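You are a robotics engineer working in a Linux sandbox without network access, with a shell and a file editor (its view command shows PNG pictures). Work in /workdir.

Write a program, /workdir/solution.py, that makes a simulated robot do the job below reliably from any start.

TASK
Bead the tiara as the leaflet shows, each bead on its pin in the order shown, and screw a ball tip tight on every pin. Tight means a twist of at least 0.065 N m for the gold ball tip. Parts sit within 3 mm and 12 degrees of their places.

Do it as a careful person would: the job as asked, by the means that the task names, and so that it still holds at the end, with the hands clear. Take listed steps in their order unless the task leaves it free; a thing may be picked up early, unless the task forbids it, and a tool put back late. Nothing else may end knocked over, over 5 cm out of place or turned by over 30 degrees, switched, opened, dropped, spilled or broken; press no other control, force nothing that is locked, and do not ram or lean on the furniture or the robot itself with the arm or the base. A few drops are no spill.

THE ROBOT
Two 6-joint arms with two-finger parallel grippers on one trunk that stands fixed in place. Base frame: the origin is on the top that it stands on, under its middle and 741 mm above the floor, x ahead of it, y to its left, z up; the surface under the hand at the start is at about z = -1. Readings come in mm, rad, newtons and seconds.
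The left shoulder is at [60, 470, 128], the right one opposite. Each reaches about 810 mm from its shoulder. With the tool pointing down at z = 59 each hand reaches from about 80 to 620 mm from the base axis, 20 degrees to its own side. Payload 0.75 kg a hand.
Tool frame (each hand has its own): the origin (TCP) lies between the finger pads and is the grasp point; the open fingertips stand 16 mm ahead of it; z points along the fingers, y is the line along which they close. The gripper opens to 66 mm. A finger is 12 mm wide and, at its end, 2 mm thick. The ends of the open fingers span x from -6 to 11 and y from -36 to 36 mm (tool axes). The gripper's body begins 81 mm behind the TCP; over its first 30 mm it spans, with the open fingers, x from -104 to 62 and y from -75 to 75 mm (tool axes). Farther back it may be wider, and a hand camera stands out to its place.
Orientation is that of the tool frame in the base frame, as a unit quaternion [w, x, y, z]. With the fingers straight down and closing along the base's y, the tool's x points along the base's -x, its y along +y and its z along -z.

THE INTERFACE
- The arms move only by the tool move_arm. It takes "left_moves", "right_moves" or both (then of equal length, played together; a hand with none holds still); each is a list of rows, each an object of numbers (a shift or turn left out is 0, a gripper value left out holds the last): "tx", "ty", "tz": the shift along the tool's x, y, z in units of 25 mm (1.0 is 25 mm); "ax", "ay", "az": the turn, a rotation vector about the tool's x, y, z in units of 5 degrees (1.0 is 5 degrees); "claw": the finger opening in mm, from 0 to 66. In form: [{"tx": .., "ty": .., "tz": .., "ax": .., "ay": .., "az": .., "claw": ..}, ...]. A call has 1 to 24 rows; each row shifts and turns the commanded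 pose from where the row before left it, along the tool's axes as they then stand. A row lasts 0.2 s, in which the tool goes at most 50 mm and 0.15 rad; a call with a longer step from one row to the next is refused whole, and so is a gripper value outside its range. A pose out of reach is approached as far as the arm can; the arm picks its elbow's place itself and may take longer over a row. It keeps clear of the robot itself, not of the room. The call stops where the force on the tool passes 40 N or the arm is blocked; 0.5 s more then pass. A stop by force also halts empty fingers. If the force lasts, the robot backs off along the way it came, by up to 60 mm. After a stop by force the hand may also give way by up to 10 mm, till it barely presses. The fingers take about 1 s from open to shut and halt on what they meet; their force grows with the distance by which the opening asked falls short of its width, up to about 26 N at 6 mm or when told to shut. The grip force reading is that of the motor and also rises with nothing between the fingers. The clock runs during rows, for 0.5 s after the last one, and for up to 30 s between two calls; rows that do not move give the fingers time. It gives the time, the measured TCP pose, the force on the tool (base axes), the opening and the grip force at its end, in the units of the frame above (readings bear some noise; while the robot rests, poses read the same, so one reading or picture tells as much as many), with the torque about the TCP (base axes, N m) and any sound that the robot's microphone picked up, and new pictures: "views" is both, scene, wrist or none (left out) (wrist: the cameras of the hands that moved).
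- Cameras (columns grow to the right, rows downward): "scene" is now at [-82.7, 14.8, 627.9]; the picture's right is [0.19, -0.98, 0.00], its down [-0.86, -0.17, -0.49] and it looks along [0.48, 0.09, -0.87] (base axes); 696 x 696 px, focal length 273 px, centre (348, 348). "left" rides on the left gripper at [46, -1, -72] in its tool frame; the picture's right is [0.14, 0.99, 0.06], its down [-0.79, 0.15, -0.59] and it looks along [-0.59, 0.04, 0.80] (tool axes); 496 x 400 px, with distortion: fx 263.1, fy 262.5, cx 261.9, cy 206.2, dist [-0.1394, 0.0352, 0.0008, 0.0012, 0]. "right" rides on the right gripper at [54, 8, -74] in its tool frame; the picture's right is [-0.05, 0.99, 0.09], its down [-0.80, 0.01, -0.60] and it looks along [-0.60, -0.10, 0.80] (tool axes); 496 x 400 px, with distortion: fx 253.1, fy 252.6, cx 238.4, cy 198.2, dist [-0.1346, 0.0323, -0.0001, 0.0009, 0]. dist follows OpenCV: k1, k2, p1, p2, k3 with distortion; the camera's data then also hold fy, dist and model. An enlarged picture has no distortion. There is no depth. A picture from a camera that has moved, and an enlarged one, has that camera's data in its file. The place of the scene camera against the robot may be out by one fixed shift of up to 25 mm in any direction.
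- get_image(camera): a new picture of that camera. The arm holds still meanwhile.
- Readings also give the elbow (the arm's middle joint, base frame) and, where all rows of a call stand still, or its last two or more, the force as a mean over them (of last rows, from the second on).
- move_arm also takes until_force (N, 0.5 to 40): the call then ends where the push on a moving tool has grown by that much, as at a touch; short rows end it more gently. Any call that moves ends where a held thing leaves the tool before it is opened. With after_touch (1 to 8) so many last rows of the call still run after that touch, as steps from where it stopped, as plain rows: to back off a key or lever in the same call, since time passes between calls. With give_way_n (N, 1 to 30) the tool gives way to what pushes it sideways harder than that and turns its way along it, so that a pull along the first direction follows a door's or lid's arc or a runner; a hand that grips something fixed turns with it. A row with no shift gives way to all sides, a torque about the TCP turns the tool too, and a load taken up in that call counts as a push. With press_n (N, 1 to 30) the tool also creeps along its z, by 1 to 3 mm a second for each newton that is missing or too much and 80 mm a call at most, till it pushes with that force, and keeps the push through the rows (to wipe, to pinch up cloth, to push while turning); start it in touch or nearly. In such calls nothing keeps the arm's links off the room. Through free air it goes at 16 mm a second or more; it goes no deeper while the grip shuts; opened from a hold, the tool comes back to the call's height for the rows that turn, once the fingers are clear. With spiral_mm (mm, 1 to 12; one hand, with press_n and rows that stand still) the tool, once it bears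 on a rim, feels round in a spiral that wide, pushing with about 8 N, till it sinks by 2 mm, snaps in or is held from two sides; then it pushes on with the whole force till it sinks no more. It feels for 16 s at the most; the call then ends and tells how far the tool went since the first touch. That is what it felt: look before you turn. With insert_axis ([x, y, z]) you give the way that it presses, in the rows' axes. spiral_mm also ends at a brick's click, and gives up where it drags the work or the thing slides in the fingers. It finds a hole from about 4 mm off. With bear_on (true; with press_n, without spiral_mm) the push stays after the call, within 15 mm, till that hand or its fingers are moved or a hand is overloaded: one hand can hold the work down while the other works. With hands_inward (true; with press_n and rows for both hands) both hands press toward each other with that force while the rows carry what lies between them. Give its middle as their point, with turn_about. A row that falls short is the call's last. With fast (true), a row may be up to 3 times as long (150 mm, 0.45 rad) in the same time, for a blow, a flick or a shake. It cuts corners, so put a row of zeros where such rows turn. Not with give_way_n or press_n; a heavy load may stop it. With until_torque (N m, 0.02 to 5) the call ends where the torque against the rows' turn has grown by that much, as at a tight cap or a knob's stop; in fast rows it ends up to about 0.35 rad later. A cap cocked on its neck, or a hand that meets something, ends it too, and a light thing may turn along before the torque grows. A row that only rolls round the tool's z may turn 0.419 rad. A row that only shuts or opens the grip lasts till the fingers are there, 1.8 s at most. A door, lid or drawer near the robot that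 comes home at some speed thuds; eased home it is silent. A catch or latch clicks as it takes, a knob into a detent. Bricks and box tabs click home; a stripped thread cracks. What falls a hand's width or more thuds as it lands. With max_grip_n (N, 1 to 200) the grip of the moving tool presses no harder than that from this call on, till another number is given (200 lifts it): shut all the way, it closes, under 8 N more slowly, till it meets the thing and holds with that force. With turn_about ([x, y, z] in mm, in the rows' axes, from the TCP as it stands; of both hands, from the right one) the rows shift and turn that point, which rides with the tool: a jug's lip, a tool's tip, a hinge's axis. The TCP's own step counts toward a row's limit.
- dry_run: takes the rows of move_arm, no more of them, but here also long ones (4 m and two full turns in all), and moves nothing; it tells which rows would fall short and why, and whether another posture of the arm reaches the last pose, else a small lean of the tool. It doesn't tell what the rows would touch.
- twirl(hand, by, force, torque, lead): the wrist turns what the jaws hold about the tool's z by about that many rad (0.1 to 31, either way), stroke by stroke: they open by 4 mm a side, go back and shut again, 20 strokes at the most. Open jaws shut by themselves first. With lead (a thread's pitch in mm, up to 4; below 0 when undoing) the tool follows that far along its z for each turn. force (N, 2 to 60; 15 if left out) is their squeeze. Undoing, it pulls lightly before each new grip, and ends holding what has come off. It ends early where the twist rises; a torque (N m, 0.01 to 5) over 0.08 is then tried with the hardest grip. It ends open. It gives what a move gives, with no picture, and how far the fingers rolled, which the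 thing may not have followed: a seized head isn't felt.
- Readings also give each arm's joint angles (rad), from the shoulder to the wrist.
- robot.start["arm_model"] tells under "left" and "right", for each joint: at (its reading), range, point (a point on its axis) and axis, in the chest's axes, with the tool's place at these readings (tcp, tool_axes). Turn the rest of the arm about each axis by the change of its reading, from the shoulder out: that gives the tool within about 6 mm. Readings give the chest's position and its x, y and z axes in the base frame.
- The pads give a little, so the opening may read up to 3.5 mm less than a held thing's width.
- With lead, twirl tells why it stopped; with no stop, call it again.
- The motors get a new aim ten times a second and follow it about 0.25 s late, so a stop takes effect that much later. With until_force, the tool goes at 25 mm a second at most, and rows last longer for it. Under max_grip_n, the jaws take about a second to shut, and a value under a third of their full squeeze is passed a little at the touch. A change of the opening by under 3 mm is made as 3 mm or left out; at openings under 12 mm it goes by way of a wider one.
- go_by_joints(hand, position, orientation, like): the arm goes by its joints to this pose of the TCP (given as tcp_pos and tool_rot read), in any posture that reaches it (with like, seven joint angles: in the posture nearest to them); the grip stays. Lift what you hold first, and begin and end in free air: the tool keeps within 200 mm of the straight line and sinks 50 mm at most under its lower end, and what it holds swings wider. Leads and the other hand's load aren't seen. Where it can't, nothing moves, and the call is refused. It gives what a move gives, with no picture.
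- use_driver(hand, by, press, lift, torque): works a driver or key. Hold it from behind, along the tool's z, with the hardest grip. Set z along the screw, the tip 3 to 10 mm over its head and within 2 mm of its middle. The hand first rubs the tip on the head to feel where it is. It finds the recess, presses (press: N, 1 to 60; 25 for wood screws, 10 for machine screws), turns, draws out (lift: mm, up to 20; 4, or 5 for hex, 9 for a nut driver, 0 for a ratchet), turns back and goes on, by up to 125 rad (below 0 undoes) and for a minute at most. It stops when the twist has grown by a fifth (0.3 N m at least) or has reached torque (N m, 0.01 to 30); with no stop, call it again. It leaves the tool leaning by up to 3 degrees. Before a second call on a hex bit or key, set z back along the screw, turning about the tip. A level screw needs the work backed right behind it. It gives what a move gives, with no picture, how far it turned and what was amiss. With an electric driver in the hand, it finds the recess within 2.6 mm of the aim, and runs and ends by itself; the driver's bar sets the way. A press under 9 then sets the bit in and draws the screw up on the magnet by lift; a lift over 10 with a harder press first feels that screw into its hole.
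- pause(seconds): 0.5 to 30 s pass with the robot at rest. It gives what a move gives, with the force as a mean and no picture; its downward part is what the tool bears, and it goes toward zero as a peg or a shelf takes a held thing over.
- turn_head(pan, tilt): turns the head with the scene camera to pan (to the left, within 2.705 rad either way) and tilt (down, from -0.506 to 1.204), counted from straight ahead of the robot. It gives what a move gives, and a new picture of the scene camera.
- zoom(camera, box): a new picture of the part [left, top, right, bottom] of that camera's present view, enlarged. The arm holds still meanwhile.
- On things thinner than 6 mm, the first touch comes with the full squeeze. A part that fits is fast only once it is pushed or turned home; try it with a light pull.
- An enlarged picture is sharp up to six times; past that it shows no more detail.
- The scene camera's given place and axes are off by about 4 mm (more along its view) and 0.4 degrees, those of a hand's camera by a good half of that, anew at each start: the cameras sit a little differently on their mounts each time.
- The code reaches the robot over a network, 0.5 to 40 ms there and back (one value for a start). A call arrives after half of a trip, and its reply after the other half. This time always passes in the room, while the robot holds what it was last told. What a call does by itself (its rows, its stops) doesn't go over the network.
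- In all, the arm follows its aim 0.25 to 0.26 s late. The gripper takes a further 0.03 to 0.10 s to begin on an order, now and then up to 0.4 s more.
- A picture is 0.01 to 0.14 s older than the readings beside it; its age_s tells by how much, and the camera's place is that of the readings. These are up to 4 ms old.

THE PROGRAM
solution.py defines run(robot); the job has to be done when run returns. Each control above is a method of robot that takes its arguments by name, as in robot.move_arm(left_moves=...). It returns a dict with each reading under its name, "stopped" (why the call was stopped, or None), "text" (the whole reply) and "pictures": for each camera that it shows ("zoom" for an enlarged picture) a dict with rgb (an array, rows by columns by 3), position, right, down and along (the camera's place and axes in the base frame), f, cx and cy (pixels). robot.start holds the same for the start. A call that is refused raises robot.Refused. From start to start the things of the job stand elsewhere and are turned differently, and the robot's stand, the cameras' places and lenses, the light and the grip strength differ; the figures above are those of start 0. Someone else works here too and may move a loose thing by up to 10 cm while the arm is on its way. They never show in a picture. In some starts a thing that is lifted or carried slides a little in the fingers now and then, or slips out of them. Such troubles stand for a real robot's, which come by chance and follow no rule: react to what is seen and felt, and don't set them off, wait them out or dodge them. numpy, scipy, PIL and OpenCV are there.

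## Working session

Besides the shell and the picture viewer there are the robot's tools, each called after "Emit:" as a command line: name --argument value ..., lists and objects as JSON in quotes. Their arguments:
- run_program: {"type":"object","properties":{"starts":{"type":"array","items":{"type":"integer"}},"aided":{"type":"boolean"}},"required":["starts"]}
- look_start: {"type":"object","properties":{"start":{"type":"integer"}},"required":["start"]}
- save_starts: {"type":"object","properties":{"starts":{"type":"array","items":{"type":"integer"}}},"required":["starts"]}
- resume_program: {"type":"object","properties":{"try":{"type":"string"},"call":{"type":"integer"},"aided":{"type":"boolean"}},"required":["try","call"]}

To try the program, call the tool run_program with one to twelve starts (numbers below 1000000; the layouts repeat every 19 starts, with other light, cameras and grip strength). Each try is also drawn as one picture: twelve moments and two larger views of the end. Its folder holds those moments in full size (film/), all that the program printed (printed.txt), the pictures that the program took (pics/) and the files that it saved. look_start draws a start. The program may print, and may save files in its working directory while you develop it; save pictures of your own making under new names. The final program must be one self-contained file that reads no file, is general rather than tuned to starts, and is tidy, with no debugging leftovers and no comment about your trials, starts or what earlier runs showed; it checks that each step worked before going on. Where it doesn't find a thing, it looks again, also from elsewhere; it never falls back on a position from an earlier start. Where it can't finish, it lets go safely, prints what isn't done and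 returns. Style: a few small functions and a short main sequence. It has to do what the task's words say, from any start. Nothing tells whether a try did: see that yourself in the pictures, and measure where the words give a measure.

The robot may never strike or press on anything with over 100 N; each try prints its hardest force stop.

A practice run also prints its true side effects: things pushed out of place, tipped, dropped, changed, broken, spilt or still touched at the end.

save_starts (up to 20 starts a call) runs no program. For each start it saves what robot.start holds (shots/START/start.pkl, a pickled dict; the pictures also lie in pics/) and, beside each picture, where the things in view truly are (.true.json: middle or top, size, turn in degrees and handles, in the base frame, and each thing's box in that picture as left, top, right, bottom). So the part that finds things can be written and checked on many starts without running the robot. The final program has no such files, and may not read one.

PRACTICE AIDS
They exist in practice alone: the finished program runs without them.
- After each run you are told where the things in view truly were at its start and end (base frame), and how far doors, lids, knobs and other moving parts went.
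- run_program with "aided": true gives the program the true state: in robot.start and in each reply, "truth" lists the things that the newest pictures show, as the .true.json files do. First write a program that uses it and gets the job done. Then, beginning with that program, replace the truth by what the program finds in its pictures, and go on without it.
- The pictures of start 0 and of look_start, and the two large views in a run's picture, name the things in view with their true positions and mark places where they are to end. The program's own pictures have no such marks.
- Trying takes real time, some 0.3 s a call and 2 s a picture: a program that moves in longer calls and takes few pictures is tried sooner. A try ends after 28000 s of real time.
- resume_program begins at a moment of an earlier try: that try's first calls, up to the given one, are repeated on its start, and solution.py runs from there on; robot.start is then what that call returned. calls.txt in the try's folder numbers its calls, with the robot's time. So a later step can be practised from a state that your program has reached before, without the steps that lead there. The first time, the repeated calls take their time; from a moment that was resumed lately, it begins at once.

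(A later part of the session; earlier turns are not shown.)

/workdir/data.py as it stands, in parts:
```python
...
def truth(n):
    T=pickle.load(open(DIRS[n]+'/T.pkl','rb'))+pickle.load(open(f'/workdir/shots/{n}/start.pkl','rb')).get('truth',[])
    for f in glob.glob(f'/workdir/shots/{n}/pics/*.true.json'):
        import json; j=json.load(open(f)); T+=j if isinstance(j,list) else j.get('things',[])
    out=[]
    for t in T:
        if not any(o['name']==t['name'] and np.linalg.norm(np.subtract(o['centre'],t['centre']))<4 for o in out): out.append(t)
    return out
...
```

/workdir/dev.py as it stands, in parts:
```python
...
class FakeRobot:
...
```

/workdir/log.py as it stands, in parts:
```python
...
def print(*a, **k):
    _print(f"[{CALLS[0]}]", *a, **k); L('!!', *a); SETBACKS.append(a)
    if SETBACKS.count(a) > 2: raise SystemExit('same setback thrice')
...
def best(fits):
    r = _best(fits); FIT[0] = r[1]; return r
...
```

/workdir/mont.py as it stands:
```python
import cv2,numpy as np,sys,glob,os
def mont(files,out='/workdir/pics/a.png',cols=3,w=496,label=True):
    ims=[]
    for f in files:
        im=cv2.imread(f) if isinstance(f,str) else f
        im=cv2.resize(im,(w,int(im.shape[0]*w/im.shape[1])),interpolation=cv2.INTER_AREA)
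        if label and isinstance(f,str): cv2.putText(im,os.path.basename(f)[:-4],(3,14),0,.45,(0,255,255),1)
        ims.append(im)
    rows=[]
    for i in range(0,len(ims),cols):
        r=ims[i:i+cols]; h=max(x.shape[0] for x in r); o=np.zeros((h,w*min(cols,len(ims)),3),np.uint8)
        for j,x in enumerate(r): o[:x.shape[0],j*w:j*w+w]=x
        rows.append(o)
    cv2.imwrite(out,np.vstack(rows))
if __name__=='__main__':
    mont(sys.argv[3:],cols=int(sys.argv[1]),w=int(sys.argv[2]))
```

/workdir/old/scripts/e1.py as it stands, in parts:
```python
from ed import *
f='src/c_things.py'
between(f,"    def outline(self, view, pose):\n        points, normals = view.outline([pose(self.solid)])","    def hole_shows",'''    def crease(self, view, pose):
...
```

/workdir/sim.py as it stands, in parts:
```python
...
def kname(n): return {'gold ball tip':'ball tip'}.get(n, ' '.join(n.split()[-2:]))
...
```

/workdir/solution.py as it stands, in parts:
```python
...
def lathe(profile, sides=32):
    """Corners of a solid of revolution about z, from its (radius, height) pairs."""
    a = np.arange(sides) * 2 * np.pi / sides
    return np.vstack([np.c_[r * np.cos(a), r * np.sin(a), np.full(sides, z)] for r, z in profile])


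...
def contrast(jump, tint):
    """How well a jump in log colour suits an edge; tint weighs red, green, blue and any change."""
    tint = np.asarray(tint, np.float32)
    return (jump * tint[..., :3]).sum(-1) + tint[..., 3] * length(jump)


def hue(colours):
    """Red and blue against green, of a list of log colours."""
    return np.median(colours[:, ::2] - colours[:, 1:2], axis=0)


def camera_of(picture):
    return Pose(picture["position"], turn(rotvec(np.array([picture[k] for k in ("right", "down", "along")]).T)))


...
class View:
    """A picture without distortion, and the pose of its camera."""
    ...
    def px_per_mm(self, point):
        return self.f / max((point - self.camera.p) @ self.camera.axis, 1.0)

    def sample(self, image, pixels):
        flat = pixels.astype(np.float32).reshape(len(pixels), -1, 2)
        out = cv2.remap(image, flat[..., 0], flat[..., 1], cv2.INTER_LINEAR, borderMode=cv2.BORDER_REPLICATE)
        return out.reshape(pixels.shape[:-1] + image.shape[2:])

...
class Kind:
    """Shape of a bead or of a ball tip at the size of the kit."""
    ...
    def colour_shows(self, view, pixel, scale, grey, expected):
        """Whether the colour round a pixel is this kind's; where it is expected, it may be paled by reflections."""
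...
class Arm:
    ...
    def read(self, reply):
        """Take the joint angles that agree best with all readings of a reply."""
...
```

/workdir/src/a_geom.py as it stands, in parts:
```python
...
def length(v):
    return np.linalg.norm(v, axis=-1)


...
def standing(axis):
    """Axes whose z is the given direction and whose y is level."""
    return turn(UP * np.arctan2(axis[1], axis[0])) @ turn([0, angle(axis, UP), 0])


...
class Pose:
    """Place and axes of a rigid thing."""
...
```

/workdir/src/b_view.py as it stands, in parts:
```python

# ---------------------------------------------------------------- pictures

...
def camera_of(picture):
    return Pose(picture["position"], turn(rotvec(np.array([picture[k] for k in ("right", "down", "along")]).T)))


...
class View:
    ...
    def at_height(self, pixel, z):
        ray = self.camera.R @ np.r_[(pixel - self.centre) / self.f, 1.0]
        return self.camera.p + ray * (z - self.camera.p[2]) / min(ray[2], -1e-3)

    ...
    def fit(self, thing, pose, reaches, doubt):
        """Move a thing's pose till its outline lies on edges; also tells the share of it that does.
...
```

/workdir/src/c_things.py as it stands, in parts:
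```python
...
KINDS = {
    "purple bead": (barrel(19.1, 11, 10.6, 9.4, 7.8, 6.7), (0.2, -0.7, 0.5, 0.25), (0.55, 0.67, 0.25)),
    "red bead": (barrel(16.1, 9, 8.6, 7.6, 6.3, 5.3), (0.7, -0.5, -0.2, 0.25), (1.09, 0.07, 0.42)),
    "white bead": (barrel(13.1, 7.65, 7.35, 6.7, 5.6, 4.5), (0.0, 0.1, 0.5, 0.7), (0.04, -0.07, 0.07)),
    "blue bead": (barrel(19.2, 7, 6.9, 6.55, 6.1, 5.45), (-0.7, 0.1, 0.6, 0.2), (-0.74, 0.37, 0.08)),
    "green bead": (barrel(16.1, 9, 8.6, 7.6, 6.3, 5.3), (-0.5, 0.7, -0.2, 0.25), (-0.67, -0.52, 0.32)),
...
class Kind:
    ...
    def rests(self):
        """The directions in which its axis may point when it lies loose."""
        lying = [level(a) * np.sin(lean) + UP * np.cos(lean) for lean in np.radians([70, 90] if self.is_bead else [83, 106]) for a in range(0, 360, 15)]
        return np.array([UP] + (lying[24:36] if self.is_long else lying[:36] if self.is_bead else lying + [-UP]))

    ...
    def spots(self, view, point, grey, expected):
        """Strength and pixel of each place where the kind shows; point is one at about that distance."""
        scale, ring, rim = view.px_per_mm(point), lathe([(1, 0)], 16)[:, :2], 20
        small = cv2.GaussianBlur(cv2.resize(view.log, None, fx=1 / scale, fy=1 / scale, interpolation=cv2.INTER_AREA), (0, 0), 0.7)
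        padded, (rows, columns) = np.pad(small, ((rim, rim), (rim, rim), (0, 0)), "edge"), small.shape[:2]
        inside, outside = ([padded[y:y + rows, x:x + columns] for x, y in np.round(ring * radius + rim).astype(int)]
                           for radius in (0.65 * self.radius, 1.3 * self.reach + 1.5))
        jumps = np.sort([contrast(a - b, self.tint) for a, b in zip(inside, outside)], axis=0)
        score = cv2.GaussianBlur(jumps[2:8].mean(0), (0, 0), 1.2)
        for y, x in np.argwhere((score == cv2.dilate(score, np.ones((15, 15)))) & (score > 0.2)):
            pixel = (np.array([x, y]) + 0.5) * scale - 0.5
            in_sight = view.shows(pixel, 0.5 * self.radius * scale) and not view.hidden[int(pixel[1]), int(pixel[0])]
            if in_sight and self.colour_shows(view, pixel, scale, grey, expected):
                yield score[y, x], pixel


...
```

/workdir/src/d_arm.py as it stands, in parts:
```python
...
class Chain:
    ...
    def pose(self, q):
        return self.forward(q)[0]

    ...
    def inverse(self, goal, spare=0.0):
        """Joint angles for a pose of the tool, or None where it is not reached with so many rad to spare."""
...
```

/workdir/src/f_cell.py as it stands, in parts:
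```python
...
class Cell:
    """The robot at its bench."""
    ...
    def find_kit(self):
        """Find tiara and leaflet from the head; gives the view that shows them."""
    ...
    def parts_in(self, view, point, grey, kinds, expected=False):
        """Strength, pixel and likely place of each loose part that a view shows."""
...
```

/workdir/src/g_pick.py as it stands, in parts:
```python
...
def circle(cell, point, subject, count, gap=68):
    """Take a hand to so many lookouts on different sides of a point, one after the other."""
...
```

View /workdir/runs/047_start1907/pics/074_zoom.png

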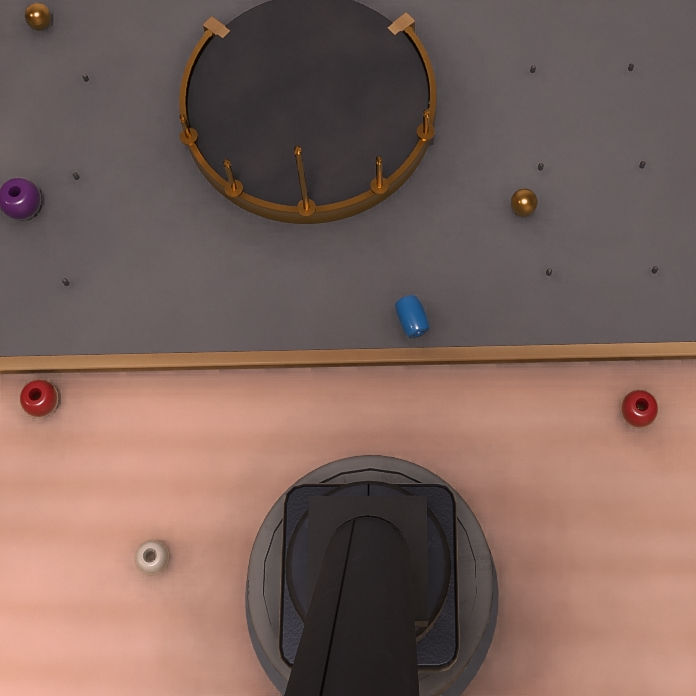

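```bash
cd /workdir && cat dev.py rd.py; cat > wb.py <<'E'
import sys, json, glob
exec(open('solution.py').read())
np.set_printoptions(precision=2, suppress=True, linewidth=170)
def load(f):
    j=json.load(open(f[:-4]+'.json')); j['rgb']=cv2.imread(f)[:,:,::-1]; return View(j,camera_of(j))
def score_map(self, view, point):
        scale, ring, rim = view.px_per_mm(point), lathe([(1, 0)], 16)[:, :2], 20
        small = cv2.GaussianBlur(cv2.resize(view.log, None, fx=1 / scale, fy=1 / scale, interpolation=cv2.INTER_AREA), (0, 0), 0.7)
        padded, (rows, columns) = np.pad(small, ((rim, rim), (rim, rim), (0, 0)), "edge"), small.shape[:2]
        inside, outside = ([padded[y:y + rows, x:x + columns] for x, y in np.round(ring * radius + rim).astype(int)]
                           for radius in (0.65 * self.radius, 1.3 * self.reach + 1.5))
        jumps = np.sort([contrast(a - b, self.tint) for a, b in zip(inside, outside)], axis=0)
        return cv2.GaussianBlur(jumps[2:8].mean(0), (0, 0), 1.2), scale
if __name__=='__main__':
    v=load('runs/047_start1907/pics/074_zoom.png'); k=Kind('white bead',1)
    s,scale=score_map(k,v,np.array([110,10,0])); px=np.array([152,556.]); x,y=(px/scale).astype(int)
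    print(s[y-3:y+4,x-3:x+4])
    rings = np.multiply.outer([0, 0.15, 0.3, 0.45, 0.6, 0.7,0.85,1,1.2,1.5,2], lathe([(1, 0)], 16)[:, :2])
    c=v.sample(v.log,px+rings*k.radius*scale); print(np.median(c,1))
    grey=hue(v.log[250:330,100:300].reshape(-1,3)); print(grey, hue(c[3:6].reshape(-1,3))-grey, k.colour_shows(v,px,scale,grey,False), np.median(c[3:6]), np.median(v.log[::8,::8].max(2)))
E
python3 wb.py
```

```text
import glob,os,sys,pickle,time
for f in sorted(glob.glob('/workdir/src/*.py')): exec(compile(open(f).read(),f,'exec'))
np.set_printoptions(precision=2, suppress=True, linewidth=160)
from mont import mont
def load(n):
    p=pickle.load(open(n+'.pkl','rb')); p['rgb']=cv2.imread(n+'.png')[:,:,::-1].copy(); return p
def lv(n):
    p=load(n); v=View(p,Pose(*p['cam']) if 'cam' in p else camera_of(p)); v.pic=p; return v
class FakeRobot:
    def __init__(s,path): s.start=pickle.load(open(path,'rb'))
def draw(view,thing=None,pose=None,reach=3,k=2,crop=None,gamma=1,im=None):
    if im is None:
        im=cv2.resize(np.clip(np.exp(view.log)-15,0,255)[:,:,::-1],None,fx=k,fy=k,interpolation=cv2.INTER_CUBIC)
        im=(255*(np.clip(im,0,255)/255.)**gamma).astype(np.uint8).copy()
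    if thing is None: return im
    pts,nrm,tn=thing.outline(view,pose); u=view.project(pts)
    if len(u):
        m,s=view.edges(u,nrm,tn,reach)
        for p,a,b in zip(u,m,s): cv2.circle(im,tuple(int(round(x*16)) for x in (p+.5)*k-.5),16,(0,255,0) if abs(a)<1 and b>.05 else (255,0,255),-1,cv2.LINE_AA,4)
    if crop is not None and len(u):
        c=((u.max(0)+u.min(0))/2*k); h=(u.max(0)-u.min(0)).max()*k*crop/2
        im=cv2.getRectSubPix(im,(int(2*h),int(2*h)),(float(c[0]),float(c[1])))
    return im
import glob,sys
def rd(r):
    a=str(r).split('.'); return glob.glob(f"/workdir/runs/{int(a[0]):03d}_start{a[1] if a[1:] else '*'}")[0]
if __name__=='__main__': print(rd(sys.argv[1]))
[[0.06 0.08 0.09 0.1  0.11 0.11 0.11]
 [0.08 0.09 0.11 0.11 0.12 0.13 0.13]
 [0.09 0.11 0.13 0.13 0.13 0.13 0.14]
 [0.1  0.12 0.14 0.14 0.13 0.14 0.14]
 [0.09 0.12 0.13 0.13 0.13 0.14 0.14]
 [0.08 0.1  0.11 0.12 0.12 0.13 0.13]
 [0.07 0.09 0.1  0.11 0.11 0.12 0.12]]
[[4.79 4.58 4.48]
 [4.75 4.53 4.42]
 [4.88 4.69 4.57]
 [5.25 5.12 5.03]
 [5.28 5.15 5.07]
 [5.34 5.21 5.13]
 [5.25 5.1  5.  ]
 [5.16 4.97 4.83]
 [5.22 4.98 4.84]
 [5.33 5.06 4.93]
 [5.39 5.11 4.99]]
[0.09 0.  ] [ 0.04 -0.08] True 5.1664557 4.7693076
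```

```bash
cd /workdir && cat sv.py; cat truths.txt | head -30 | cut -c1-250; ls runs | sed 's/_start.*//' | uniq -c | tr '\n' ' '; ls runs/046_start83 | head -20; df -h /workdir | tail -1; ls shots | tr '\n' ' '
```

```text
# head surveys with truth: yields (tag, cell, [(view, point)], truth)
from sim import world, truth, setup, kname, DIRS
from dev import *
from rd import rd
exec(open('dbg.py').read().split('def state')[1].join(['def state','']).split('def resumed')[0])
PTS=[np.array(p) for p in product((110, 360), (-280, 10, 300), [0])]
def surveys(part=0,parts=1):
    jobs=list(range(19))+[d for d in sorted(glob.glob('runs/0[2-9]*')) if int(d[5:8])>=27 and os.path.exists(d+'/state.pkl') and os.path.exists(d+'/log.txt') and 'calibrated' in open(d+'/log.txt').read()]
    for j in jobs[part::parts]:
        if isinstance(j,int):
            c=world(j); T,V,tr,shift,sh=setup(j); c.grey=c.tiara.grey(V['mid'],c.tiara.pose); vs=[V[f'tile{i}'] for i in range(6)]; n=j
        else:
            n=int(j.split('start')[1])%19; c=Cell(FakeRobot(j+'/start.pkl')); st=sorted(glob.glob(j+'/step*.pkl'),key=lambda f:int(f.split('step')[1][:-4]))
            restore(c,pickle.load(open(st[0] if st else j+'/state.pkl','rb'))); c.kinds={k:Kind(k,c.tiara.size) for k in KINDS}
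            fs=sorted(glob.glob(j+'/v???_s.pkl')); vs=[lv(f[:-4]) for f in fs[2:8]]; c.grey=c.tiara.grey(lv(fs[1][:-4]),c.tiara.pose)
        yield str(j)[-12:],c,[(v,v.at_height(np.array([348,348.]),0)) for v in vs],[(kname(t['name']),np.array(t['centre'],float)) for t in truth(n) if kname(t['name']) in KINDS]
if __name__=='__main__':
    for tag,c,tiles,tr in surveys(int(sys.argv[1]),2):
        it=iter(tiles); c.park=c.check_tiara=lambda *a:None; c.overlook=lambda *a:next(it)[0]; t0=time.time(); SURVEY(c)
        got=[(p.kind.name,p.pose.p) for p in c.bench.loose]; near=lambda a,L:any(a[0]==b[0] and length((a[1]-b[1])[:2])<16 for b in L)
        f=lambda L:[(a[0][:5],*a[1][:2].round().astype(int).tolist()) for a in L]
        print(tag,len(tr),f'{time.time()-t0:.0f}s','missed',f([a for a in tr if not near(a,got)]),'extra',f([a for a in got if not near(a,tr)]),flush=True)
--- 0 16
   gold ball tip [304.0, -175.0, 18.0] [14.0, 14.0, 16.0] -179.0 0 [10.0, 26.0] 
   gold ball tip [417.0, -26.0, 18.0] [14.0, 14.0, 16.0] -106.0 0 [10.0, 26.0] 
   gold ball tip [432.0, 249.0, 18.0] [14.0, 14.0, 16.0] -116.0 0 [10.0, 26.0] 
   gold ball tip [463.0, -128.0, 18.0] [14.0, 14.0, 16.0] 53.0 0 [10.0, 26.0] 
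   gold ball tip [466.0, -72.0, 18.0] [14.0, 14.0, 16.0] 76.0 0 [10.0, 26.0] 
   large purple bead [419.0, -142.0, 20.0] [22.0, 22.0, 19.0] -102.0 0 [10.0, 29.0] 
   long blue bead [182.0, 106.0, 6.0] [14.0, 14.0, 19.0] -7.0 90 [-1.0, 13.0] 
   long blue bead [207.0, -105.0, 5.0] [14.0, 14.0, 19.0] -49.0 90 [-4.0, 15.0] 
   long blue bead [401.0, 284.0, 17.0] [14.0, 14.0, 19.0] -77.0 90 [10.0, 24.0] 
   red bead [230.0, 42.0, 18.0] [18.0, 18.0, 16.0] -126.0 0 [10.0, 26.0] 
   red bead [259.0, -202.0, 18.0] [18.0, 18.0, 16.0] -107.0 0 [10.0, 26.0] 
   red bead [298.0, -212.0, 18.0] [18.0, 18.0, 16.0] -147.0 0 [10.0, 26.0] 
   tiara band [342.0, 43.0, 56.0] [142.0, 115.0, 93.0] -84.0 0 [10.0, 103.0] 
   white bead [57.0, 62.0, 6.0] [15.0, 15.0, 13.0] 97.0 0 [-1.0, 12.0] 
   white bead [205.0, 304.0, 17.0] [15.0, 15.0, 13.0] -139.0 0 [10.0, 23.0] 
   white bead [327.0, 133.0, 17.0] [15.0, 15.0, 13.0] -171.0 0 [10.0, 23.0] 
--- 1 16
   gold ball tip [148.0, 207.0, -2.0] [13.0, 13.0, 15.0] 13.0 0 [-9.0, 6.0] 
   gold ball tip [190.0, -215.0, -3.0] [13.0, 13.0, 15.0] -40.0 83 [-12.0, 7.0] 
   gold ball tip [426.0, 33.0, -2.0] [13.0, 13.0, 15.0] 114.0 106 [-13.0, 9.0] 
   large purple bead [165.0, -76.0, 0.0] [21.0, 21.0, 18.0] 35.0 0 [-9.0, 9.0] 
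   long blue bead [191.0, 216.0, 8.0] [13.0, 13.0, 18.0] -5.0 90 [1.0, 15.0] 
   long blue bead [220.0, -70.0, 8.0] [13.0, 13.0, 18.0] -90.0 90 [1.0, 15.0] 
   long blue bead [336.0, 237.0, 8.0] [13.0, 13.0, 18.0] 61.0 90 [1.0, 15.0] 
   red bead [174.0, 24.0, -1.0] [17.0, 17.0, 15.0] 167.0 0 [-9.0, 6.0] 
   red bead [339.0, -224.0, -1.0] [17.0, 17.0, 15.0] 33.0 0 [-9.0, 6.0] 
   red bead [373.0, -147.0, 9.0] [17.0, 17.0, 15.0] 104.0 0 [1.0, 17.0] 
   tiara band [300.0, 101.0, 45.0] [134.0, 108.0, 88.0] -84.0 0 [1.0, 89.0] 
   tiara bead board [292.0, 100.0, 2.0] [538.0, 230.0, 23.0] -84.0 0 [-9.0, 14.0] 
      1 002       1 003       2 004       1 005       2 006       1 007       1 008       3 009       1 010       1 011       1 012       4 013       8 014       7 015       1 016       1 017       1 018       1 019       1 020       1 021       1 022       1 023       1 024       1 025       1 026       2 027       2 028       1 029       1 030       1 031       1 032       1 033       3 034       6 035      11 036       1 037       1 038      12 039       4 040      12 041       1 042       1 043       1 044       1 045      12 046      10 047 calls.txt
film
film.png
log.txt
pics
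printed.txt
solution.py
start.pkl
state.pkl
step119.pkl
step143.pkl
step167.pkl
step210.pkl
step233.pkl
step256.pkl
step278.pkl
step303.pkl
step347.pkl
step461.pkl
step56.pkl
/dev/vda        252G   11G   71G  14% /
0 1 10 11 12 13 14 15 16 17 18 2 3 4 5 6 7 8 9 
```

```bash
cd /workdir && sed -n 1,40p sim.py | cut -c1-220; cat > wb2.py <<'E'
from sim import truth, kname
from dev import *
import json
from wb import score_map
def load(f):
    j=json.load(open(f)); j['rgb']=cv2.imread(f[:-5]+'.png')[:,:,::-1]; return j
class FR:
    def __init__(s,d):
        s.start=pickle.load(open('shots/0/start.pkl','rb'))
        fs=sorted(glob.glob(d+'/pics/*_zoom.json'),key=lambda f:int(f.split('/')[-1].split('_')[0]))
        s.z=[f for f in fs[:90] if json.load(open(f))['position'][2]>600][:8]; s.sc=sorted(glob.glob(d+'/pics/0*_scene.json'))[1]
    def turn_head(s,**k): return {'pictures':{'scene':load(s.sc)}}
    def zoom(s,**k): return {'pictures':{'zoom':load(s.z.pop(0))}}
out={}
ds=[d for d in sorted(glob.glob('runs/0*')) if int(d[5:8]) in (35,36,39,40,41,46,47)][int(sys.argv[1])::2]
for d in ds:
    try:
        r=FR(d); c=Cell(r); c.find_kit(); r.z.pop(0)
        out[d]=dict(tiara=(c.tiara.pose.p,c.tiara.pose.R),leaflet=(c.bench.leaflet.pose.p,c.bench.leaflet.pose.R),grey=c.grey,tiles=list(r.z))
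    except Exception as e: print(d,repr(e))
pickle.dump(out,open(f'wb{sys.argv[1]}.pkl','wb')); print(len(out))
E
(python3 wb2.py 0 & python3 wb2.py 1; wait)
```

```text
from data import *
import dev, io, contextlib
G=dev.__dict__
def kname(n): return {'gold ball tip':'ball tip'}.get(n, ' '.join(n.split()[-2:]))
def world(n):
    T,V,tr,shift,sh=setup(n)
    if not any('band' in t['name'] for t in tr):
        d=[np.array(t['centre'])-T.pose(np.array(p)*T.size) for t in tr for k,p in (('yellow',[-41,-236,6.5]),('green',[-101,236,8])) if k in t['name']]
        if d:
            d=np.mean(d,0)*[1,1,0]; T.pose=T.pose.moved(d); V['mid'].camera=V['mid'].camera.moved(d)
        else: print('no fix for',n)
    r=FakeRobot(f'/workdir/shots/{n}/start.pkl'); c=Cell(r)
    c.tiara.pose,c.tiara.size=T.pose,T.size; c.bench.kit=c.bench.home=T.pose; c.kinds={k:Kind(k,T.size) for k in KINDS}
    c.find_leaflet(V['mid']); parts=[]
    for t in tr:
        k=kname(t['name'])
        if k in KINDS:
            p=Part(c.kinds[k],t['centre']); R=np.array(t['axes']).T if 'axes' in t else None
            tilt=np.radians(t.get('tilt',0) or 0); az=t['yaw']
            ax=R[:,2] if R is not None else level(az-90)*np.sin(tilt)+UP*np.cos(tilt)
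            if p.kind.is_bead and ax[2]<0: ax=-ax
            if ax[2]<.99: p.pose.R=standing(ax)
            dz=p.pose.p[2]-p.kind.depth(ax)-T.pose.p[2]; p.pose.p[2]=T.pose.p[2]+min((0,-11.5*T.size,12*T.size),key=lambda z:abs(z-dz))+p.kind.depth(ax); parts.append(p)
    c.bench.loose=parts
    for a in c.arms: a.q=a.aim=a.park
    return c
def mixed(seed):
    rng=np.random.default_rng(seed); c=world(seed%19); T=c.tiara; f='pics/kitparts.pkl'
    if not os.path.exists(f):
        pts=[]
        for n in range(19):
            w=world(n); pts+=[(p.kind.name,w.tiara.pose.inverse()(p.pose.p)/w.tiara.size,p.pose.axis[2]) for p in w.bench.loose if p.kind.name[0] not in 'gy']
        pickle.dump(pts,open(f,'wb'))
    pts=pickle.load(open(f,'rb')); done=[p for p in c.bench.loose if p.kind.name[0] in 'gy']
    for p in [p for p in c.bench.loose if p not in done]:
        while True:
            xy=T.pose(pts[rng.integers(len(pts))][1]*T.size*[1,rng.choice([1,-1]),1]+rng.normal(0,4,3)); az=rng.choice([q[2] for q in pts if q[0]==p.kind.name]); ax=level(rng.uniform(0,360))*np.sqrt(max(1-az**2,0))+UP*az
            xy=c.bench.floor(xy)+UP*p.kind.depth(ax); o=c.bench.slabs(xy)[0]
            if c.bench.is_open(xy) and xy[0]>20 and not 0<o[1]<p.kind.reach and o[2]>16 and all(length((xy-q.pose.p)[:2])>30 for q in done) and c.bench.gaps(xy[None],c.bench.MOUNTS)[4,0]>p.kind.reach and length(c.bench.M
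        p.pose=Pose(xy,standing(ax) if az<.99 else np.eye(3)); done.append(p)
33
34
```

```bash
cd /workdir && cat > wb3.py <<'E'
from sim import truth, kname
from dev import *
import json
def load(f):
    j=json.load(open(f)); j['rgb']=cv2.imread(f[:-5]+'.png')[:,:,::-1]; return j
D=pickle.load(open(f'wb{sys.argv[1]}.pkl','rb'))
src=open('src/c_things.py').read().replace('score > 0.2','score > 0.03'); exec(src)
rows=[]
for d,s in D.items():
    c=Cell(FakeRobot('shots/0/start.pkl')); c.bench.home=c.bench.kit=c.tiara.pose=Pose(*s['tiara']); c.bench.leaflet.pose=Pose(*s['leaflet']); c.kinds={k:Kind(k,1) for k in KINDS}
    n=int(d.split('start')[1])%19; tr=[(kname(t['name']),np.array(t['centre'],float)) for t in truth(n) if kname(t['name']) in KINDS]; found=[]
    for f in s['tiles']:
        j=load(f); v=View(j,camera_of(j)); found+=[(*x,f) for x in c.parts_in(v,v.at_height(np.array([348,348.]),0),s['grey'],c.kinds.values())]
    loose=[]
    for st,px,p,f in sorted(found,key=lambda x:-x[0]):
        if all(length(p.pose.p-o[2].pose.p)>11 for o in loose): loose.append((st,px,p,f))
    for st,px,p,f in loose:
        ok=any(k==p.kind.name and length((q-p.pose.p)[:2])<40 for k,q in tr)
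        rows.append((d,p.kind.name,st,ok,p.pose.p,f,px))
    print(d[5:],n,'white',[(round(float(st),2),*p.pose.p[:2].round().astype(int).tolist()) for st,px,p,f in loose if p.kind.name=='white bead'],'weak',[(p.kind.name[:4],round(float(st),2)) for st,px,p,f in loose if st<.25 and p.kind.name!='white bead'],flush=True)
pickle.dump(rows,open(f'wbr{sys.argv[1]}.pkl','wb'))
E
(python3 wb3.py 0 > s1.txt & python3 wb3.py 1 > s2.txt; wait); cat s1.txt s2.txt | sort -k2 -n | cut -c1-170 | sed 's/_start/./; s/, /,/g'
```

```text
035.38 0 white [(0.84,327,129),(0.65,201,304),(0.4,51,56),(0.21,-15,-368),(0.15,406,-23),(0.11,-14,-58),(0.1,435,21),(0.09,1,-55),(0.09,427,
039.57 0 white [(0.87,334,146),(0.55,208,320),(0.23,-12,-354),(0.2,57,73),(0.17,414,-7),(0.12,442,38),(0.11,435,93),(0.11,441,78),(0.06,340,
040.57 0 white [(0.86,334,146),(0.56,208,320),(0.23,-11,-354),(0.2,57,73),(0.18,413,-8),(0.12,443,40),(0.11,436,92),(0.11,442,74),(0.07,341,
041.57 0 white [(0.86,334,145),(0.56,208,319),(0.22,-11,-353),(0.19,57,73),(0.17,413,-8),(0.12,443,40),(0.11,436,93),(0.11,442,74),(0.06,337
041.76 0 white [(0.76,337,150),(0.74,212,325),(0.57,62,77),(0.19,417,-2),(0.17,-10,62),(0.15,53,1),(0.15,55,24),(0.14,20,60),(0.12,437,99),
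047.1900 0 white [(0.92,337,123),(0.67,211,297),(0.39,60,50),(0.23,-8,-377),(0.15,417,-30),(0.11,53,-9),(0.1,446,15),(0.09,438,72),(0.09,460
035.39 1 white [(0.81,194,283),(0.65,251,382),(0.61,355,182),(0.17,342,174),(0.12,-12,50),(0.1,148,224),(0.1,381,91),(0.09,376,139),(0.08,16
039.58 1 white [(0.78,209,289),(0.59,370,189),(0.53,265,387),(0.13,-6,55),(0.12,59,-7),(0.11,20,54),(0.11,59,22),(0.1,395,98),(0.09,153,233
040.58 1 white [(0.78,208,289),(0.59,369,190),(0.51,265,387),(0.14,-4,55),(0.12,61,5),(0.11,16,54),(0.1,152,233),(0.1,395,98),(0.09,389,149
041.58 1 white [(0.77,209,289),(0.6,371,190),(0.53,264,387),(0.13,-5,56),(0.12,61,13),(0.12,60,-7),(0.11,59,24),(0.11,18,54),(0.1,390,147),
041.77 1 white [(0.76,193,277),(0.6,354,175),(0.31,250,375),(0.11,381,89),(0.11,377,124),(0.04,373,177),(0.04,407,-149),(0.04,18,105),(0.03,
047.1901 1 white [(0.86,206,279),(0.65,365,181),(0.39,262,376),(0.14,-5,50),(0.12,59,20),(0.12,27,47),(0.1,389,91),(0.1,384,140),(0.09,144,
039.59 2 white [(0.78,363,249),(0.47,278,335),(0.41,32,131),(0.18,-11,59),(0.16,57,-2),(0.14,57,25),(0.13,23,58),(0.12,333,-16),(0.11,336,3
046.78 2 white [(0.9,362,228),(0.67,39,115),(0.66,279,313),(0.15,-2,-51),(0.14,359,241),(0.14,31,-47),(0.12,63,-7),(0.11,63,-21),(0.11,333,
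047.1902 2 white [(0.71,357,242),(0.41,30,128),(0.38,274,329),(0.19,-14,56),(0.13,54,-2),(0.12,327,-21),(0.12,19,54),(0.12,51,27),(0.11,329,
035.41 3 white [(0.87,238,-259),(0.83,314,-283),(0.58,342,-139),(0.12,-14,-57),(0.12,10,-51),(0.11,339,-50),(0.1,341,-24),(0.07,213,235),(0.0
039.60 3 white [(0.91,248,-240),(0.86,326,-263),(0.68,354,-119),(0.17,-18,58),(0.13,51,3),(0.13,15,58),(0.13,51,22),(0.11,350,-28),(0.1,351,
046.79 3 white [(0.87,245,-244),(0.82,323,-267),(0.6,349,-122),(0.19,-20,54),(0.13,11,53),(0.12,345,-30),(0.11,346,-10)] weak []
047.1903 3 white [(0.81,266,-255),(0.79,343,-278),(0.7,371,-132),(0.26,308,261),(0.14,27,44),(0.14,8,-53),(0.13,35,-47),(0.13,22,-49),(0.12,
035.42 4 white [(0.92,269,202),(0.58,454,59),(0.52,184,-18),(0.19,442,40),(0.14,6,-59),(0.14,47,-28),(0.11,437,-24),(0.08,258,307),(0.08,253
039.61 4 white [(0.99,286,216),(0.58,468,73),(0.5,199,-3),(0.16,455,53),(0.16,439,74),(0.13,64,22),(0.13,32,48),(0.12,0,53),(0.1,209,12),(
046.80 4 white [(0.94,271,224),(0.66,453,82),(0.61,185,6),(0.19,440,62),(0.15,424,82),(0.15,48,30),(0.14,17,58),(0.12,-6,62),(0.1,435,0),(
047.1904 4 white [(0.83,281,209),(0.35,463,66),(0.2,196,-9),(0.18,451,46),(0.17,434,66),(0.17,215,23),(0.15,-1,351),(0.13,61,15),(0.11,448,
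036.43 5 white [(0.9,225,-25),(0.82,387,295),(0.68,187,29),(0.13,9,-56),(0.13,26,-53),(0.13,67,-11),(0.12,66,9),(0.11,442,31),(0.1,436,81),
039.62 5 white [(0.97,203,-7),(0.91,368,315),(0.43,166,48),(0.11,419,90),(0.11,423,49),(0.1,437,224),(0.09,173,438),(0.09,437,183),(0.08,428
046.81 5 white [(0.93,219,-16),(0.85,386,304),(0.55,181,39),(0.23,-14,-354),(0.13,-6,52),(0.12,200,-38),(0.1,453,211),(0.1,438,36),(0.1,451,
047.1905 5 white [(0.89,214,-31),(0.83,376,286),(0.79,176,23),(0.14,16,-59),(0.13,55,-27),(0.12,-2,-61),(0.1,428,21),(0.09,422,78),(0.07,175
035.44 6 white [(0.83,316,103),(0.72,418,45),(0.64,435,224),(0.23,419,31),(0.15,419,-26),(0.13,-17,63),(0.13,12,60),(0.12,44,33),(0.07,199,
039.63 6 white [(0.87,333,96),(0.77,434,39),(0.53,451,216),(0.23,436,24),(0.19,203,-115),(0.16,436,-30),(0.15,469,171),(0.14,470,156),(0.14,
046.82 6 white [(0.79,331,95),(0.69,432,37),(0.37,450,215),(0.23,433,23),(0.16,433,-32),(0.12,66,-1),(0.08,218,-83),(0.04,347,88),(0.04,431,
047.1906 6 white [(0.88,330,85),(0.78,432,27),(0.75,450,204),(0.23,433,12),(0.16,27,46),(0.16,432,-44),(0.14,32,-45),(0.13,62,-16),(0.1,216,
039.64 7 white [(0.62,314,235),(0.46,25,114),(0.45,331,288),(0.14,-9,62),(0.14,27,62),(0.11,60,0),(0.1,313,65),(0.1,314,35),(0.09,329,164),
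040.64 7 white [(0.62,315,235),(0.46,25,115),(0.43,332,288),(0.14,-4,64),(0.13,19,63),(0.11,60,1),(0.11,313,64),(0.1,314,36),(0.09,329,167)
046.83 7 white [(0.65,299,222),(0.22,315,276),(0.2,9,98),(0.16,-20,47),(0.13,-7,-51),(0.11,302,25),(0.1,301,47),(0.1,316,151),(0.09,228,-23
047.1907 7 white [(0.64,297,236),(0.18,312,290),(0.11,8,59)] weak []
036.46 8 white [(0.89,187,287),(0.85,266,270),(0.79,391,-226),(0.14,49,-13),(0.13,16,-49),(0.13,-1,-52),(0.12,397,49),(0.11,396,8),(0.1,185,
041.65 8 white [(0.76,260,279),(0.76,182,296),(0.69,384,-213),(0.14,-19,56),(0.13,11,54),(0.1,389,70),(0.1,388,17),(0.1,180,86),(0.08,236,2
047.1908 8 white [(0.89,284,279),(0.86,204,295),(0.8,412,-225),(0.13,0,51),(0.11,415,58),(0.11,63,-12),(0.11,30,49),(0.1,64,19),(0.1,415,11
036.47 9 white [(0.8,309,43),(0.8,344,77),(0.7,370,-121),(0.17,369,-106),(0.11,148,-355),(0.11,373,-87),(0.11,4,51),(0.11,374,-51),(0.1,147,
040.47 9 white [(0.81,309,43),(0.81,344,77),(0.69,370,-121),(0.17,370,-105),(0.11,149,-356),(0.11,372,-87),(0.11,374,-51),(0.1,147,148),(0.1,
041.66 9 white [(0.87,310,42),(0.83,344,77),(0.71,368,-121),(0.17,370,-105),(0.11,373,-84),(0.11,373,-50),(0.04,-1,-64),(0.03,211,-37)] weak [
046.85 9 white [(0.91,320,29),(0.9,354,62),(0.8,379,-133),(0.2,379,-117),(0.12,58,-29),(0.11,-5,-59),(0.11,58,6),(0.11,26,-56),(0.11,158,-3
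047.1909 9 white [(0.87,308,32),(0.84,344,67),(0.79,367,-131),(0.19,367,-115),(0.13,9,-52),(0.13,371,-96),(0.12,372,-63),(0.08,139,-348),(0.0
036.48 10 white [(1.0,196,-28),(0.44,398,116),(0.29,94,69),(0.13,198,-42),(0.12,6,-52),(0.11,63,-19),(0.11,63,12),(0.1,398,-15),(0.09,31,-4
041.67 10 white [(1.01,183,-33),(0.45,388,116),(0.3,77,66),(0.11,388,-17),(0.11,384,28),(0.08,211,-266),(0.08,160,238),(0.07,219,200),(0.06,
036.49 11 white [(0.89,219,192),(0.73,338,79),(0.56,93,35),(0.14,44,-27),(0.13,-16,-66),(0.12,-2,-65),(0.12,9,-63),(0.12,351,11),(0.11,352,
041.68 11 white [(0.82,231,218),(0.67,351,103),(0.36,104,59),(0.17,-13,54),(0.14,55,-3),(0.13,55,17),(0.12,365,33),(0.12,366,3),(0.12,19,53
046.87 11 white [(0.84,233,193),(0.68,353,80),(0.4,106,37),(0.14,59,-7),(0.13,59,-25),(0.13,-2,-63),(0.12,29,-61),(0.12,12,-61),(0.12,364,1
036.50 12 white [(0.86,191,97),(0.68,338,-111),(0.67,166,-7),(0.13,361,52),(0.13,361,18),(0.12,359,-10)] weak []
041.69 12 white [(0.81,205,97),(0.63,354,-109),(0.62,181,-7),(0.14,376,-8),(0.13,56,-2),(0.13,56,-24),(0.12,375,55),(0.12,376,18),(0.08,172,
039.51 13 white [(0.78,239,201),(0.69,57,193),(0.41,263,-186),(0.14,14,-52),(0.13,280,103),(0.12,281,77),(0.1,45,27),(0.08,71,53),(0.05,271,
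041.70 13 white [(0.97,250,214),(0.95,66,206),(0.7,269,-176),(0.33,10,379),(0.19,-18,56),(0.16,50,16),(0.12,288,118),(0.11,291,92),(0.11,15,
046.89 13 white [(0.76,54,189),(0.74,234,198),(0.68,258,-188),(0.27,-4,358),(0.15,9,-53),(0.13,276,87),(0.13,275,100),(0.12,276,75),(0.08,66
036.52 14 white [(0.78,152,55),(0.75,154,-178),(0.73,244,-374),(0.16,174,202),(0.12,401,-94),(0.11,399,-54),(0.11,57,-7),(0.11,55,-19),(0.1,
041.71 14 white [(0.83,163,62),(0.8,166,-172),(0.76,257,-368),(0.17,189,213),(0.16,30,46),(0.13,70,-3),(0.12,68,-16),(0.12,24,-46),(0.12,36,
036.53 15 white [(0.78,393,-57),(0.46,430,148),(0.35,185,-113),(0.14,394,-41),(0.13,427,46),(0.13,428,9),(0.07,422,72),(0.05,209,1),(0.04,39
041.72 15 white [(0.83,375,-64),(0.69,168,-123),(0.67,408,141),(0.15,375,-48),(0.14,-13,-53),(0.11,408,0),(0.1,405,45),(0.08,255,288),(0.08,
036.54 16 white [(0.74,387,-265),(0.67,401,-175),(0.37,424,177),(0.12,404,-44),(0.12,403,-2),(0.08,197,-98),(0.06,197,30),(0.03,246,8)] weak [
039.73 16 white [(0.72,368,-274),(0.68,382,-182),(0.22,408,174),(0.12,385,-8),(0.12,385,-51),(0.08,177,-102),(0.06,178,26),(0.05,70,-25),(0.0
046.92 16 white [(0.67,375,-275),(0.6,389,-182),(0.28,410,171),(0.12,391,-48),(0.11,390,-9),(0.06,184,24),(0.03,232,4)] weak []
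036.74 17 white [(0.86,215,203),(0.85,199,-88),(0.39,470,222),(0.18,-16,48),(0.13,50,-9),(0.13,50,9),(0.11,415,-78),(0.11,424,-18),(0.11,422
039.93 17 white [(0.78,198,-82),(0.77,218,214),(0.3,456,223),(0.12,-17,56),(0.11,413,-73),(0.1,420,-10),(0.1,437,-230),(0.1,418,-54),(0.1,44
046.112 17 white [(0.8,221,-97),(0.79,244,201),(0.28,483,209),(0.14,439,-90),(0.12,447,-22),(0.11,42,40),(0.11,444,-72),(0.04,515,-275),(0.04
035.75 18 white [(0.67,308,-10),(0.66,71,145),(0.6,315,22),(0.19,-12,62),(0.18,8,62),(0.16,48,25),(0.13,303,59),(0.12,303,80),(0.09,307,3),
036.94 18 white [(0.62,320,-16),(0.54,81,140),(0.54,326,16),(0.16,-12,56),(0.14,13,54),(0.14,55,-8),(0.14,55,27),(0.14,56,11),(0.12,313,76)
039.113 18 white [(0.51,328,-19),(0.42,334,12),(0.4,91,135),(0.16,0,51),(0.12,37,-40),(0.11,34,48),(0.06,117,308),(0.03,137,247)] weak []
046.132 18 white [(0.73,334,-27),(0.7,93,129),(0.67,340,4),(0.17,30,44),(0.17,12,-53),(0.17,35,-49),(0.13,68,14),(0.12,327,65),(0.11,327,42
```

```bash
cd /workdir && cat > wb4.py <<'E'
from dev import *
import json
def load(f):
    j=json.load(open(f)); j['rgb']=cv2.imread(f[:-5]+'.png')[:,:,::-1]; return j
rows=[r for i in (0,1) for r in pickle.load(open(f'wbr{i}.pkl','rb')) if r[1]=='white bead']
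D={**pickle.load(open('wb0.pkl','rb')),**pickle.load(open('wb1.pkl','rb'))}
lay=lambda d:int(d.split('start')[1])%19
true={}
for n in range(19):
    ds=[d for d in D if lay(d)==n]
    d=max(ds,key=lambda d:sorted([r[2] for r in rows if r[0]==d]+[0])[-3])
    true[n]=[r[4]-D[d]['tiara'][0] for r in sorted([r for r in rows if r[0]==d],key=lambda r:-r[2])[:3]]
pickle.dump(true,open('wtrue.pkl','wb'))
k=Kind('white bead',1); out=[]; cache={}
for d,_,st,_,p,f,px in rows:
    ok=any(length((p-D[d]['tiara'][0]-t)[:2])<10 for t in true[lay(d)])
    if f not in cache: j=load(f); cache={f:View(j,camera_of(j))}
    v=cache[f]
    pose,share=best(k.fit(v,Pose(p,standing(a)),[3]*3,0.05) for a in k.rests()[::6])
    out.append((ok,st,share,d,p))
for d in D:
    if sum(o[0] for o in out if o[3]==d)!=3: print('count',d,sum(o[0] for o in out if o[3]==d))
print('true',sorted((round(float(o[1]),2),round(float(o[2]),2)) for o in out if o[0])[:25], min(o[2] for o in out if o[0]))
print('false',[(round(float(o[1]),2),round(float(o[2]),2),o[3][5:],o[4][:2].round()) for o in sorted([o for o in out if not o[0]],key=lambda o:-o[2])[:15]])
E
python3 wb4.py
```

```text
count runs/039_start93 2
count runs/047_start1907 2
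count runs/046_start112 2
true [(0.18, 0.33), (0.19, 0.44), (0.2, 0.22), (0.2, 0.26), (0.2, 0.42), (0.2, 0.46), (0.22, 0.29), (0.22, 0.48), (0.28, 0.47), (0.29, 0.18), (0.3, 0.27), (0.31, 0.42), (0.35, 0.38), (0.35, 0.48), (0.36, 0.33), (0.37, 0.41), (0.37, 0.46), (0.38, 0.46), (0.39, 0.21), (0.39, 0.32), (0.39, 0.45), (0.4, 0.21), (0.4, 0.33), (0.4, 0.42), (0.41, 0.51)] 0.18082417968295253
false [(0.3, 0.4, '039_start93', array([456., 223.])), (0.13, 0.36, '036_start49', array([-16., -66.])), (0.13, 0.36, '039_start59', array([23., 58.])), (0.12, 0.35, '047_start1901', array([27., 47.])), (0.14, 0.35, '046_start80', array([17., 58.])), (0.15, 0.34, '046_start78', array([ -2., -51.])), (0.13, 0.34, '039_start60', array([15., 58.])), (0.11, 0.34, '046_start85', array([ 26., -56.])), (0.28, 0.34, '046_start112', array([483., 209.])), (0.12, 0.33, '047_start1902', array([19., 54.])), (0.14, 0.33, '041_start76', array([20., 60.])), (0.13, 0.32, '035_start44', array([12., 60.])), (0.11, 0.32, '047_start1908', array([30., 49.])), (0.14, 0.32, '047_start1906', array([ 32., -45.])), (0.14, 0.32, '046_start78', array([ 31., -47.]))]
```

```bash
cd /workdir && cat mont.py; cat > wb5.py <<'E'
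from dev import *
import json
from wb import score_map
def load(f):
    j=json.load(open(f)); j['rgb']=cv2.imread(f[:-5]+'.png')[:,:,::-1]; return j
d=sys.argv[1]; P=np.array(eval(sys.argv[2]),float); k=Kind('white bead',1); ims=[]
for f in sorted(glob.glob(d+'/pics/*_zoom.json'),key=lambda f:int(f.split('/')[-1].split('_')[0])):
    j=json.load(open(f)); cam=camera_of(j); c=cam.inverse()(P)
    if j['position'][2]>600 or c[2]<50 or c[2]>330: continue
    u=c[:2]/c[2]*j['f']+[j['cx'],j['cy']]
    if not(0<u[0]<496 and 0<u[1]<400): continue
    j=load(f); v=View(j,cam); s,sc=score_map(k,v,P); x,y=(u/sc).astype(int); w=s[max(y-12,0):y+12,max(x-12,0):x+12]
    print(f.split('/')[-1],u.round(),round(sc,1),w.max().round(2)); im=j['rgb'][:,:,::-1].copy(); cv2.circle(im,tuple(u.astype(int)),int(20*sc),(0,255,0),1); cv2.putText(im,f.split('/')[-1][:4],(5,20),0,.7,(0,255,255),2); ims.append(im)
    if len(ims)>=int(sys.argv[3]): break
ims+=[ims[0]*0]*(-len(ims)%4)
cv2.imwrite('pics/a.png',cv2.resize(np.vstack([np.hstack(ims[i:i+4]) for i in range(0,len(ims),4)]),None,fx=.7,fy=.7,interpolation=cv2.INTER_AREA))
E
python3 wb5.py runs/047_start1907 16,97,-3 8
```

```text
import cv2,numpy as np,sys,glob,os
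def mont(files,out='/workdir/pics/a.png',cols=3,w=496,label=True):
    ims=[]
    for f in files:
        im=cv2.imread(f) if isinstance(f,str) else f
        im=cv2.resize(im,(w,int(im.shape[0]*w/im.shape[1])),interpolation=cv2.INTER_AREA)
        if label and isinstance(f,str): cv2.putText(im,os.path.basename(f)[:-4],(3,14),0,.45,(0,255,255),1)
        ims.append(im)
    rows=[]
    for i in range(0,len(ims),cols):
        r=ims[i:i+cols]; h=max(x.shape[0] for x in r); o=np.zeros((h,w*min(cols,len(ims)),3),np.uint8)
        for j,x in enumerate(r): o[:x.shape[0],j*w:j*w+w]=x
        rows.append(o)
    cv2.imwrite(out,np.vstack(rows))
if __name__=='__main__':
    mont(sys.argv[3:],cols=int(sys.argv[1]),w=int(sys.argv[2]))
192_zoom.json [454. 388.] 1.8 0.17
441_zoom.json [199.  65.] 2.2 0.12
452_zoom.json [342. 362.] 1.2 0.05
468_zoom.json [199. 268.] 1.4 0.17
762_zoom.json [199.  64.] 2.2 0.12
779_zoom.json [343. 362.] 1.2 0.08
794_zoom.json [200. 267.] 1.4 0.16
1103_zoom.json [198.  50.] 2.2 0.12
```

View /workdir/pics/a.png

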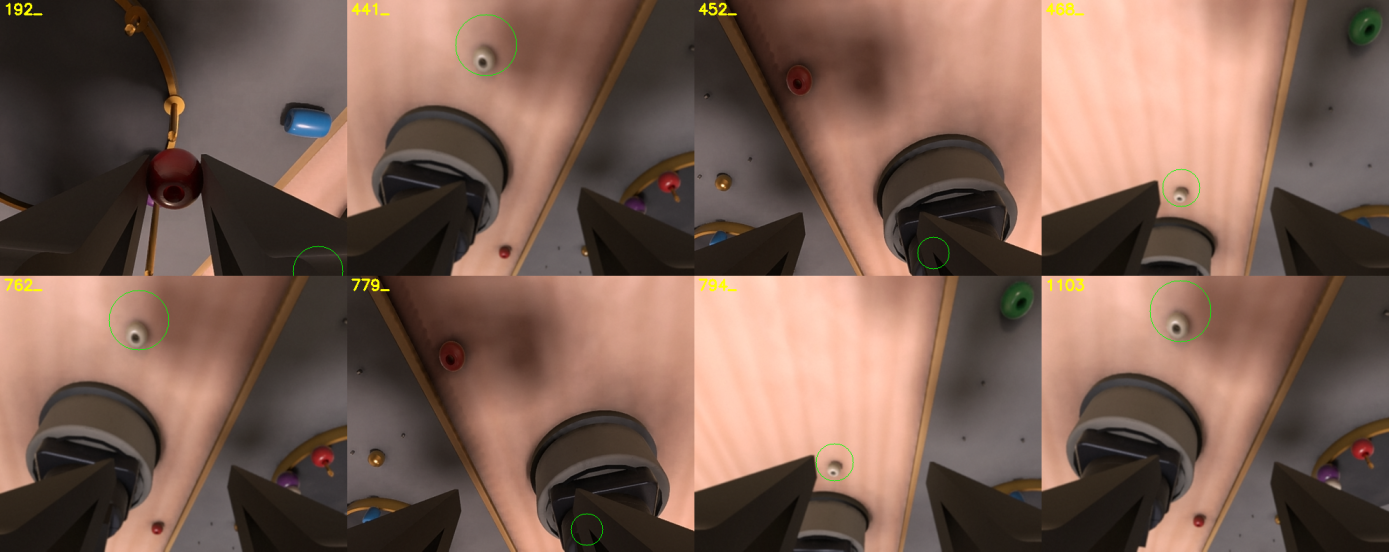

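```bash
cd /workdir && cat > wb6.py <<'E'
from dev import *
import json
def load(f):
    j=json.load(open(f)); j['rgb']=cv2.imread(f[:-5]+'.png')[:,:,::-1]; return j
rows=[r for i in (0,1) for r in pickle.load(open(f'wbr{i}.pkl','rb')) if r[1]=='white bead']
D={**pickle.load(open('wb0.pkl','rb')),**pickle.load(open('wb1.pkl','rb'))}; true=pickle.load(open('wtrue.pkl','rb'))
lay=lambda d:int(d.split('start')[1])%19
rows=sorted([r for r in rows if any(length((r[4]-D[r[0]]['tiara'][0]-t)[:2])<14 for t in true[lay(r[0])])],key=lambda r:r[2])[:24]; ims=[]
for d,_,st,_,p,f,px in rows:
    j=load(f); v=View(j,camera_of(j)); sc=v.px_per_mm(p); ring=lathe([(1,0)],16)[:,:2]
    a,b=(v.sample(v.log,(px+ring*r*sc)[None])[0] for r in (5,11.5)); print(d[5:],round(float(st),2),np.median(a-b,0),end=' | ')
    ims.append(cv2.resize(cv2.getRectSubPix(j['rgb'][:,:,::-1].copy(),(90,90),tuple(map(float,px))),(160,160)))
cv2.imwrite('pics/a.png',np.vstack([np.hstack(ims[i:i+8]) for i in range(0,24,8)]))
E
python3 wb6.py
```

```text
036_start48 0.13 [0.03 0.05 0.03] | 046_start78 0.14 [-0.41 -0.19  0.07] | 047_start1907 0.18 [0.04 0.18 0.2 ] | 041_start57 0.19 [0.11 0.23 0.28] | 040_start57 0.2 [0.13 0.25 0.31] | 039_start57 0.2 [0.13 0.25 0.32] | 046_start83 0.2 [0.14 0.22 0.26] | 047_start1904 0.2 [0.22 0.31 0.34] | 046_start83 0.22 [0.13 0.26 0.31] | 039_start73 0.22 [0.05 0.17 0.25] | 035_start44 0.23 [-0.19 -0.08  0.13] | 046_start92 0.28 [0.11 0.14 0.41] | 046_start112 0.28 [0.14 0.22 0.37] | 036_start48 0.29 [0.28 0.36 0.39] | 039_start93 0.3 [0.17 0.29 0.37] | 041_start67 0.3 [0.3  0.36 0.43] | 041_start77 0.31 [0.08 0.18 0.37] | 047_start1904 0.35 [0.47 0.52 0.55] | 036_start53 0.35 [0.22 0.26 0.49] | 041_start68 0.36 [0.21 0.26 0.47] | 036_start54 0.37 [0.11 0.24 0.45] | 046_start82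 0.37 [0.16 0.2  0.46] | 047_start1902 0.38 [0.23 0.25 0.45] | 047_start1900 0.39 [0.34 0.39 0.4 ] | 
```

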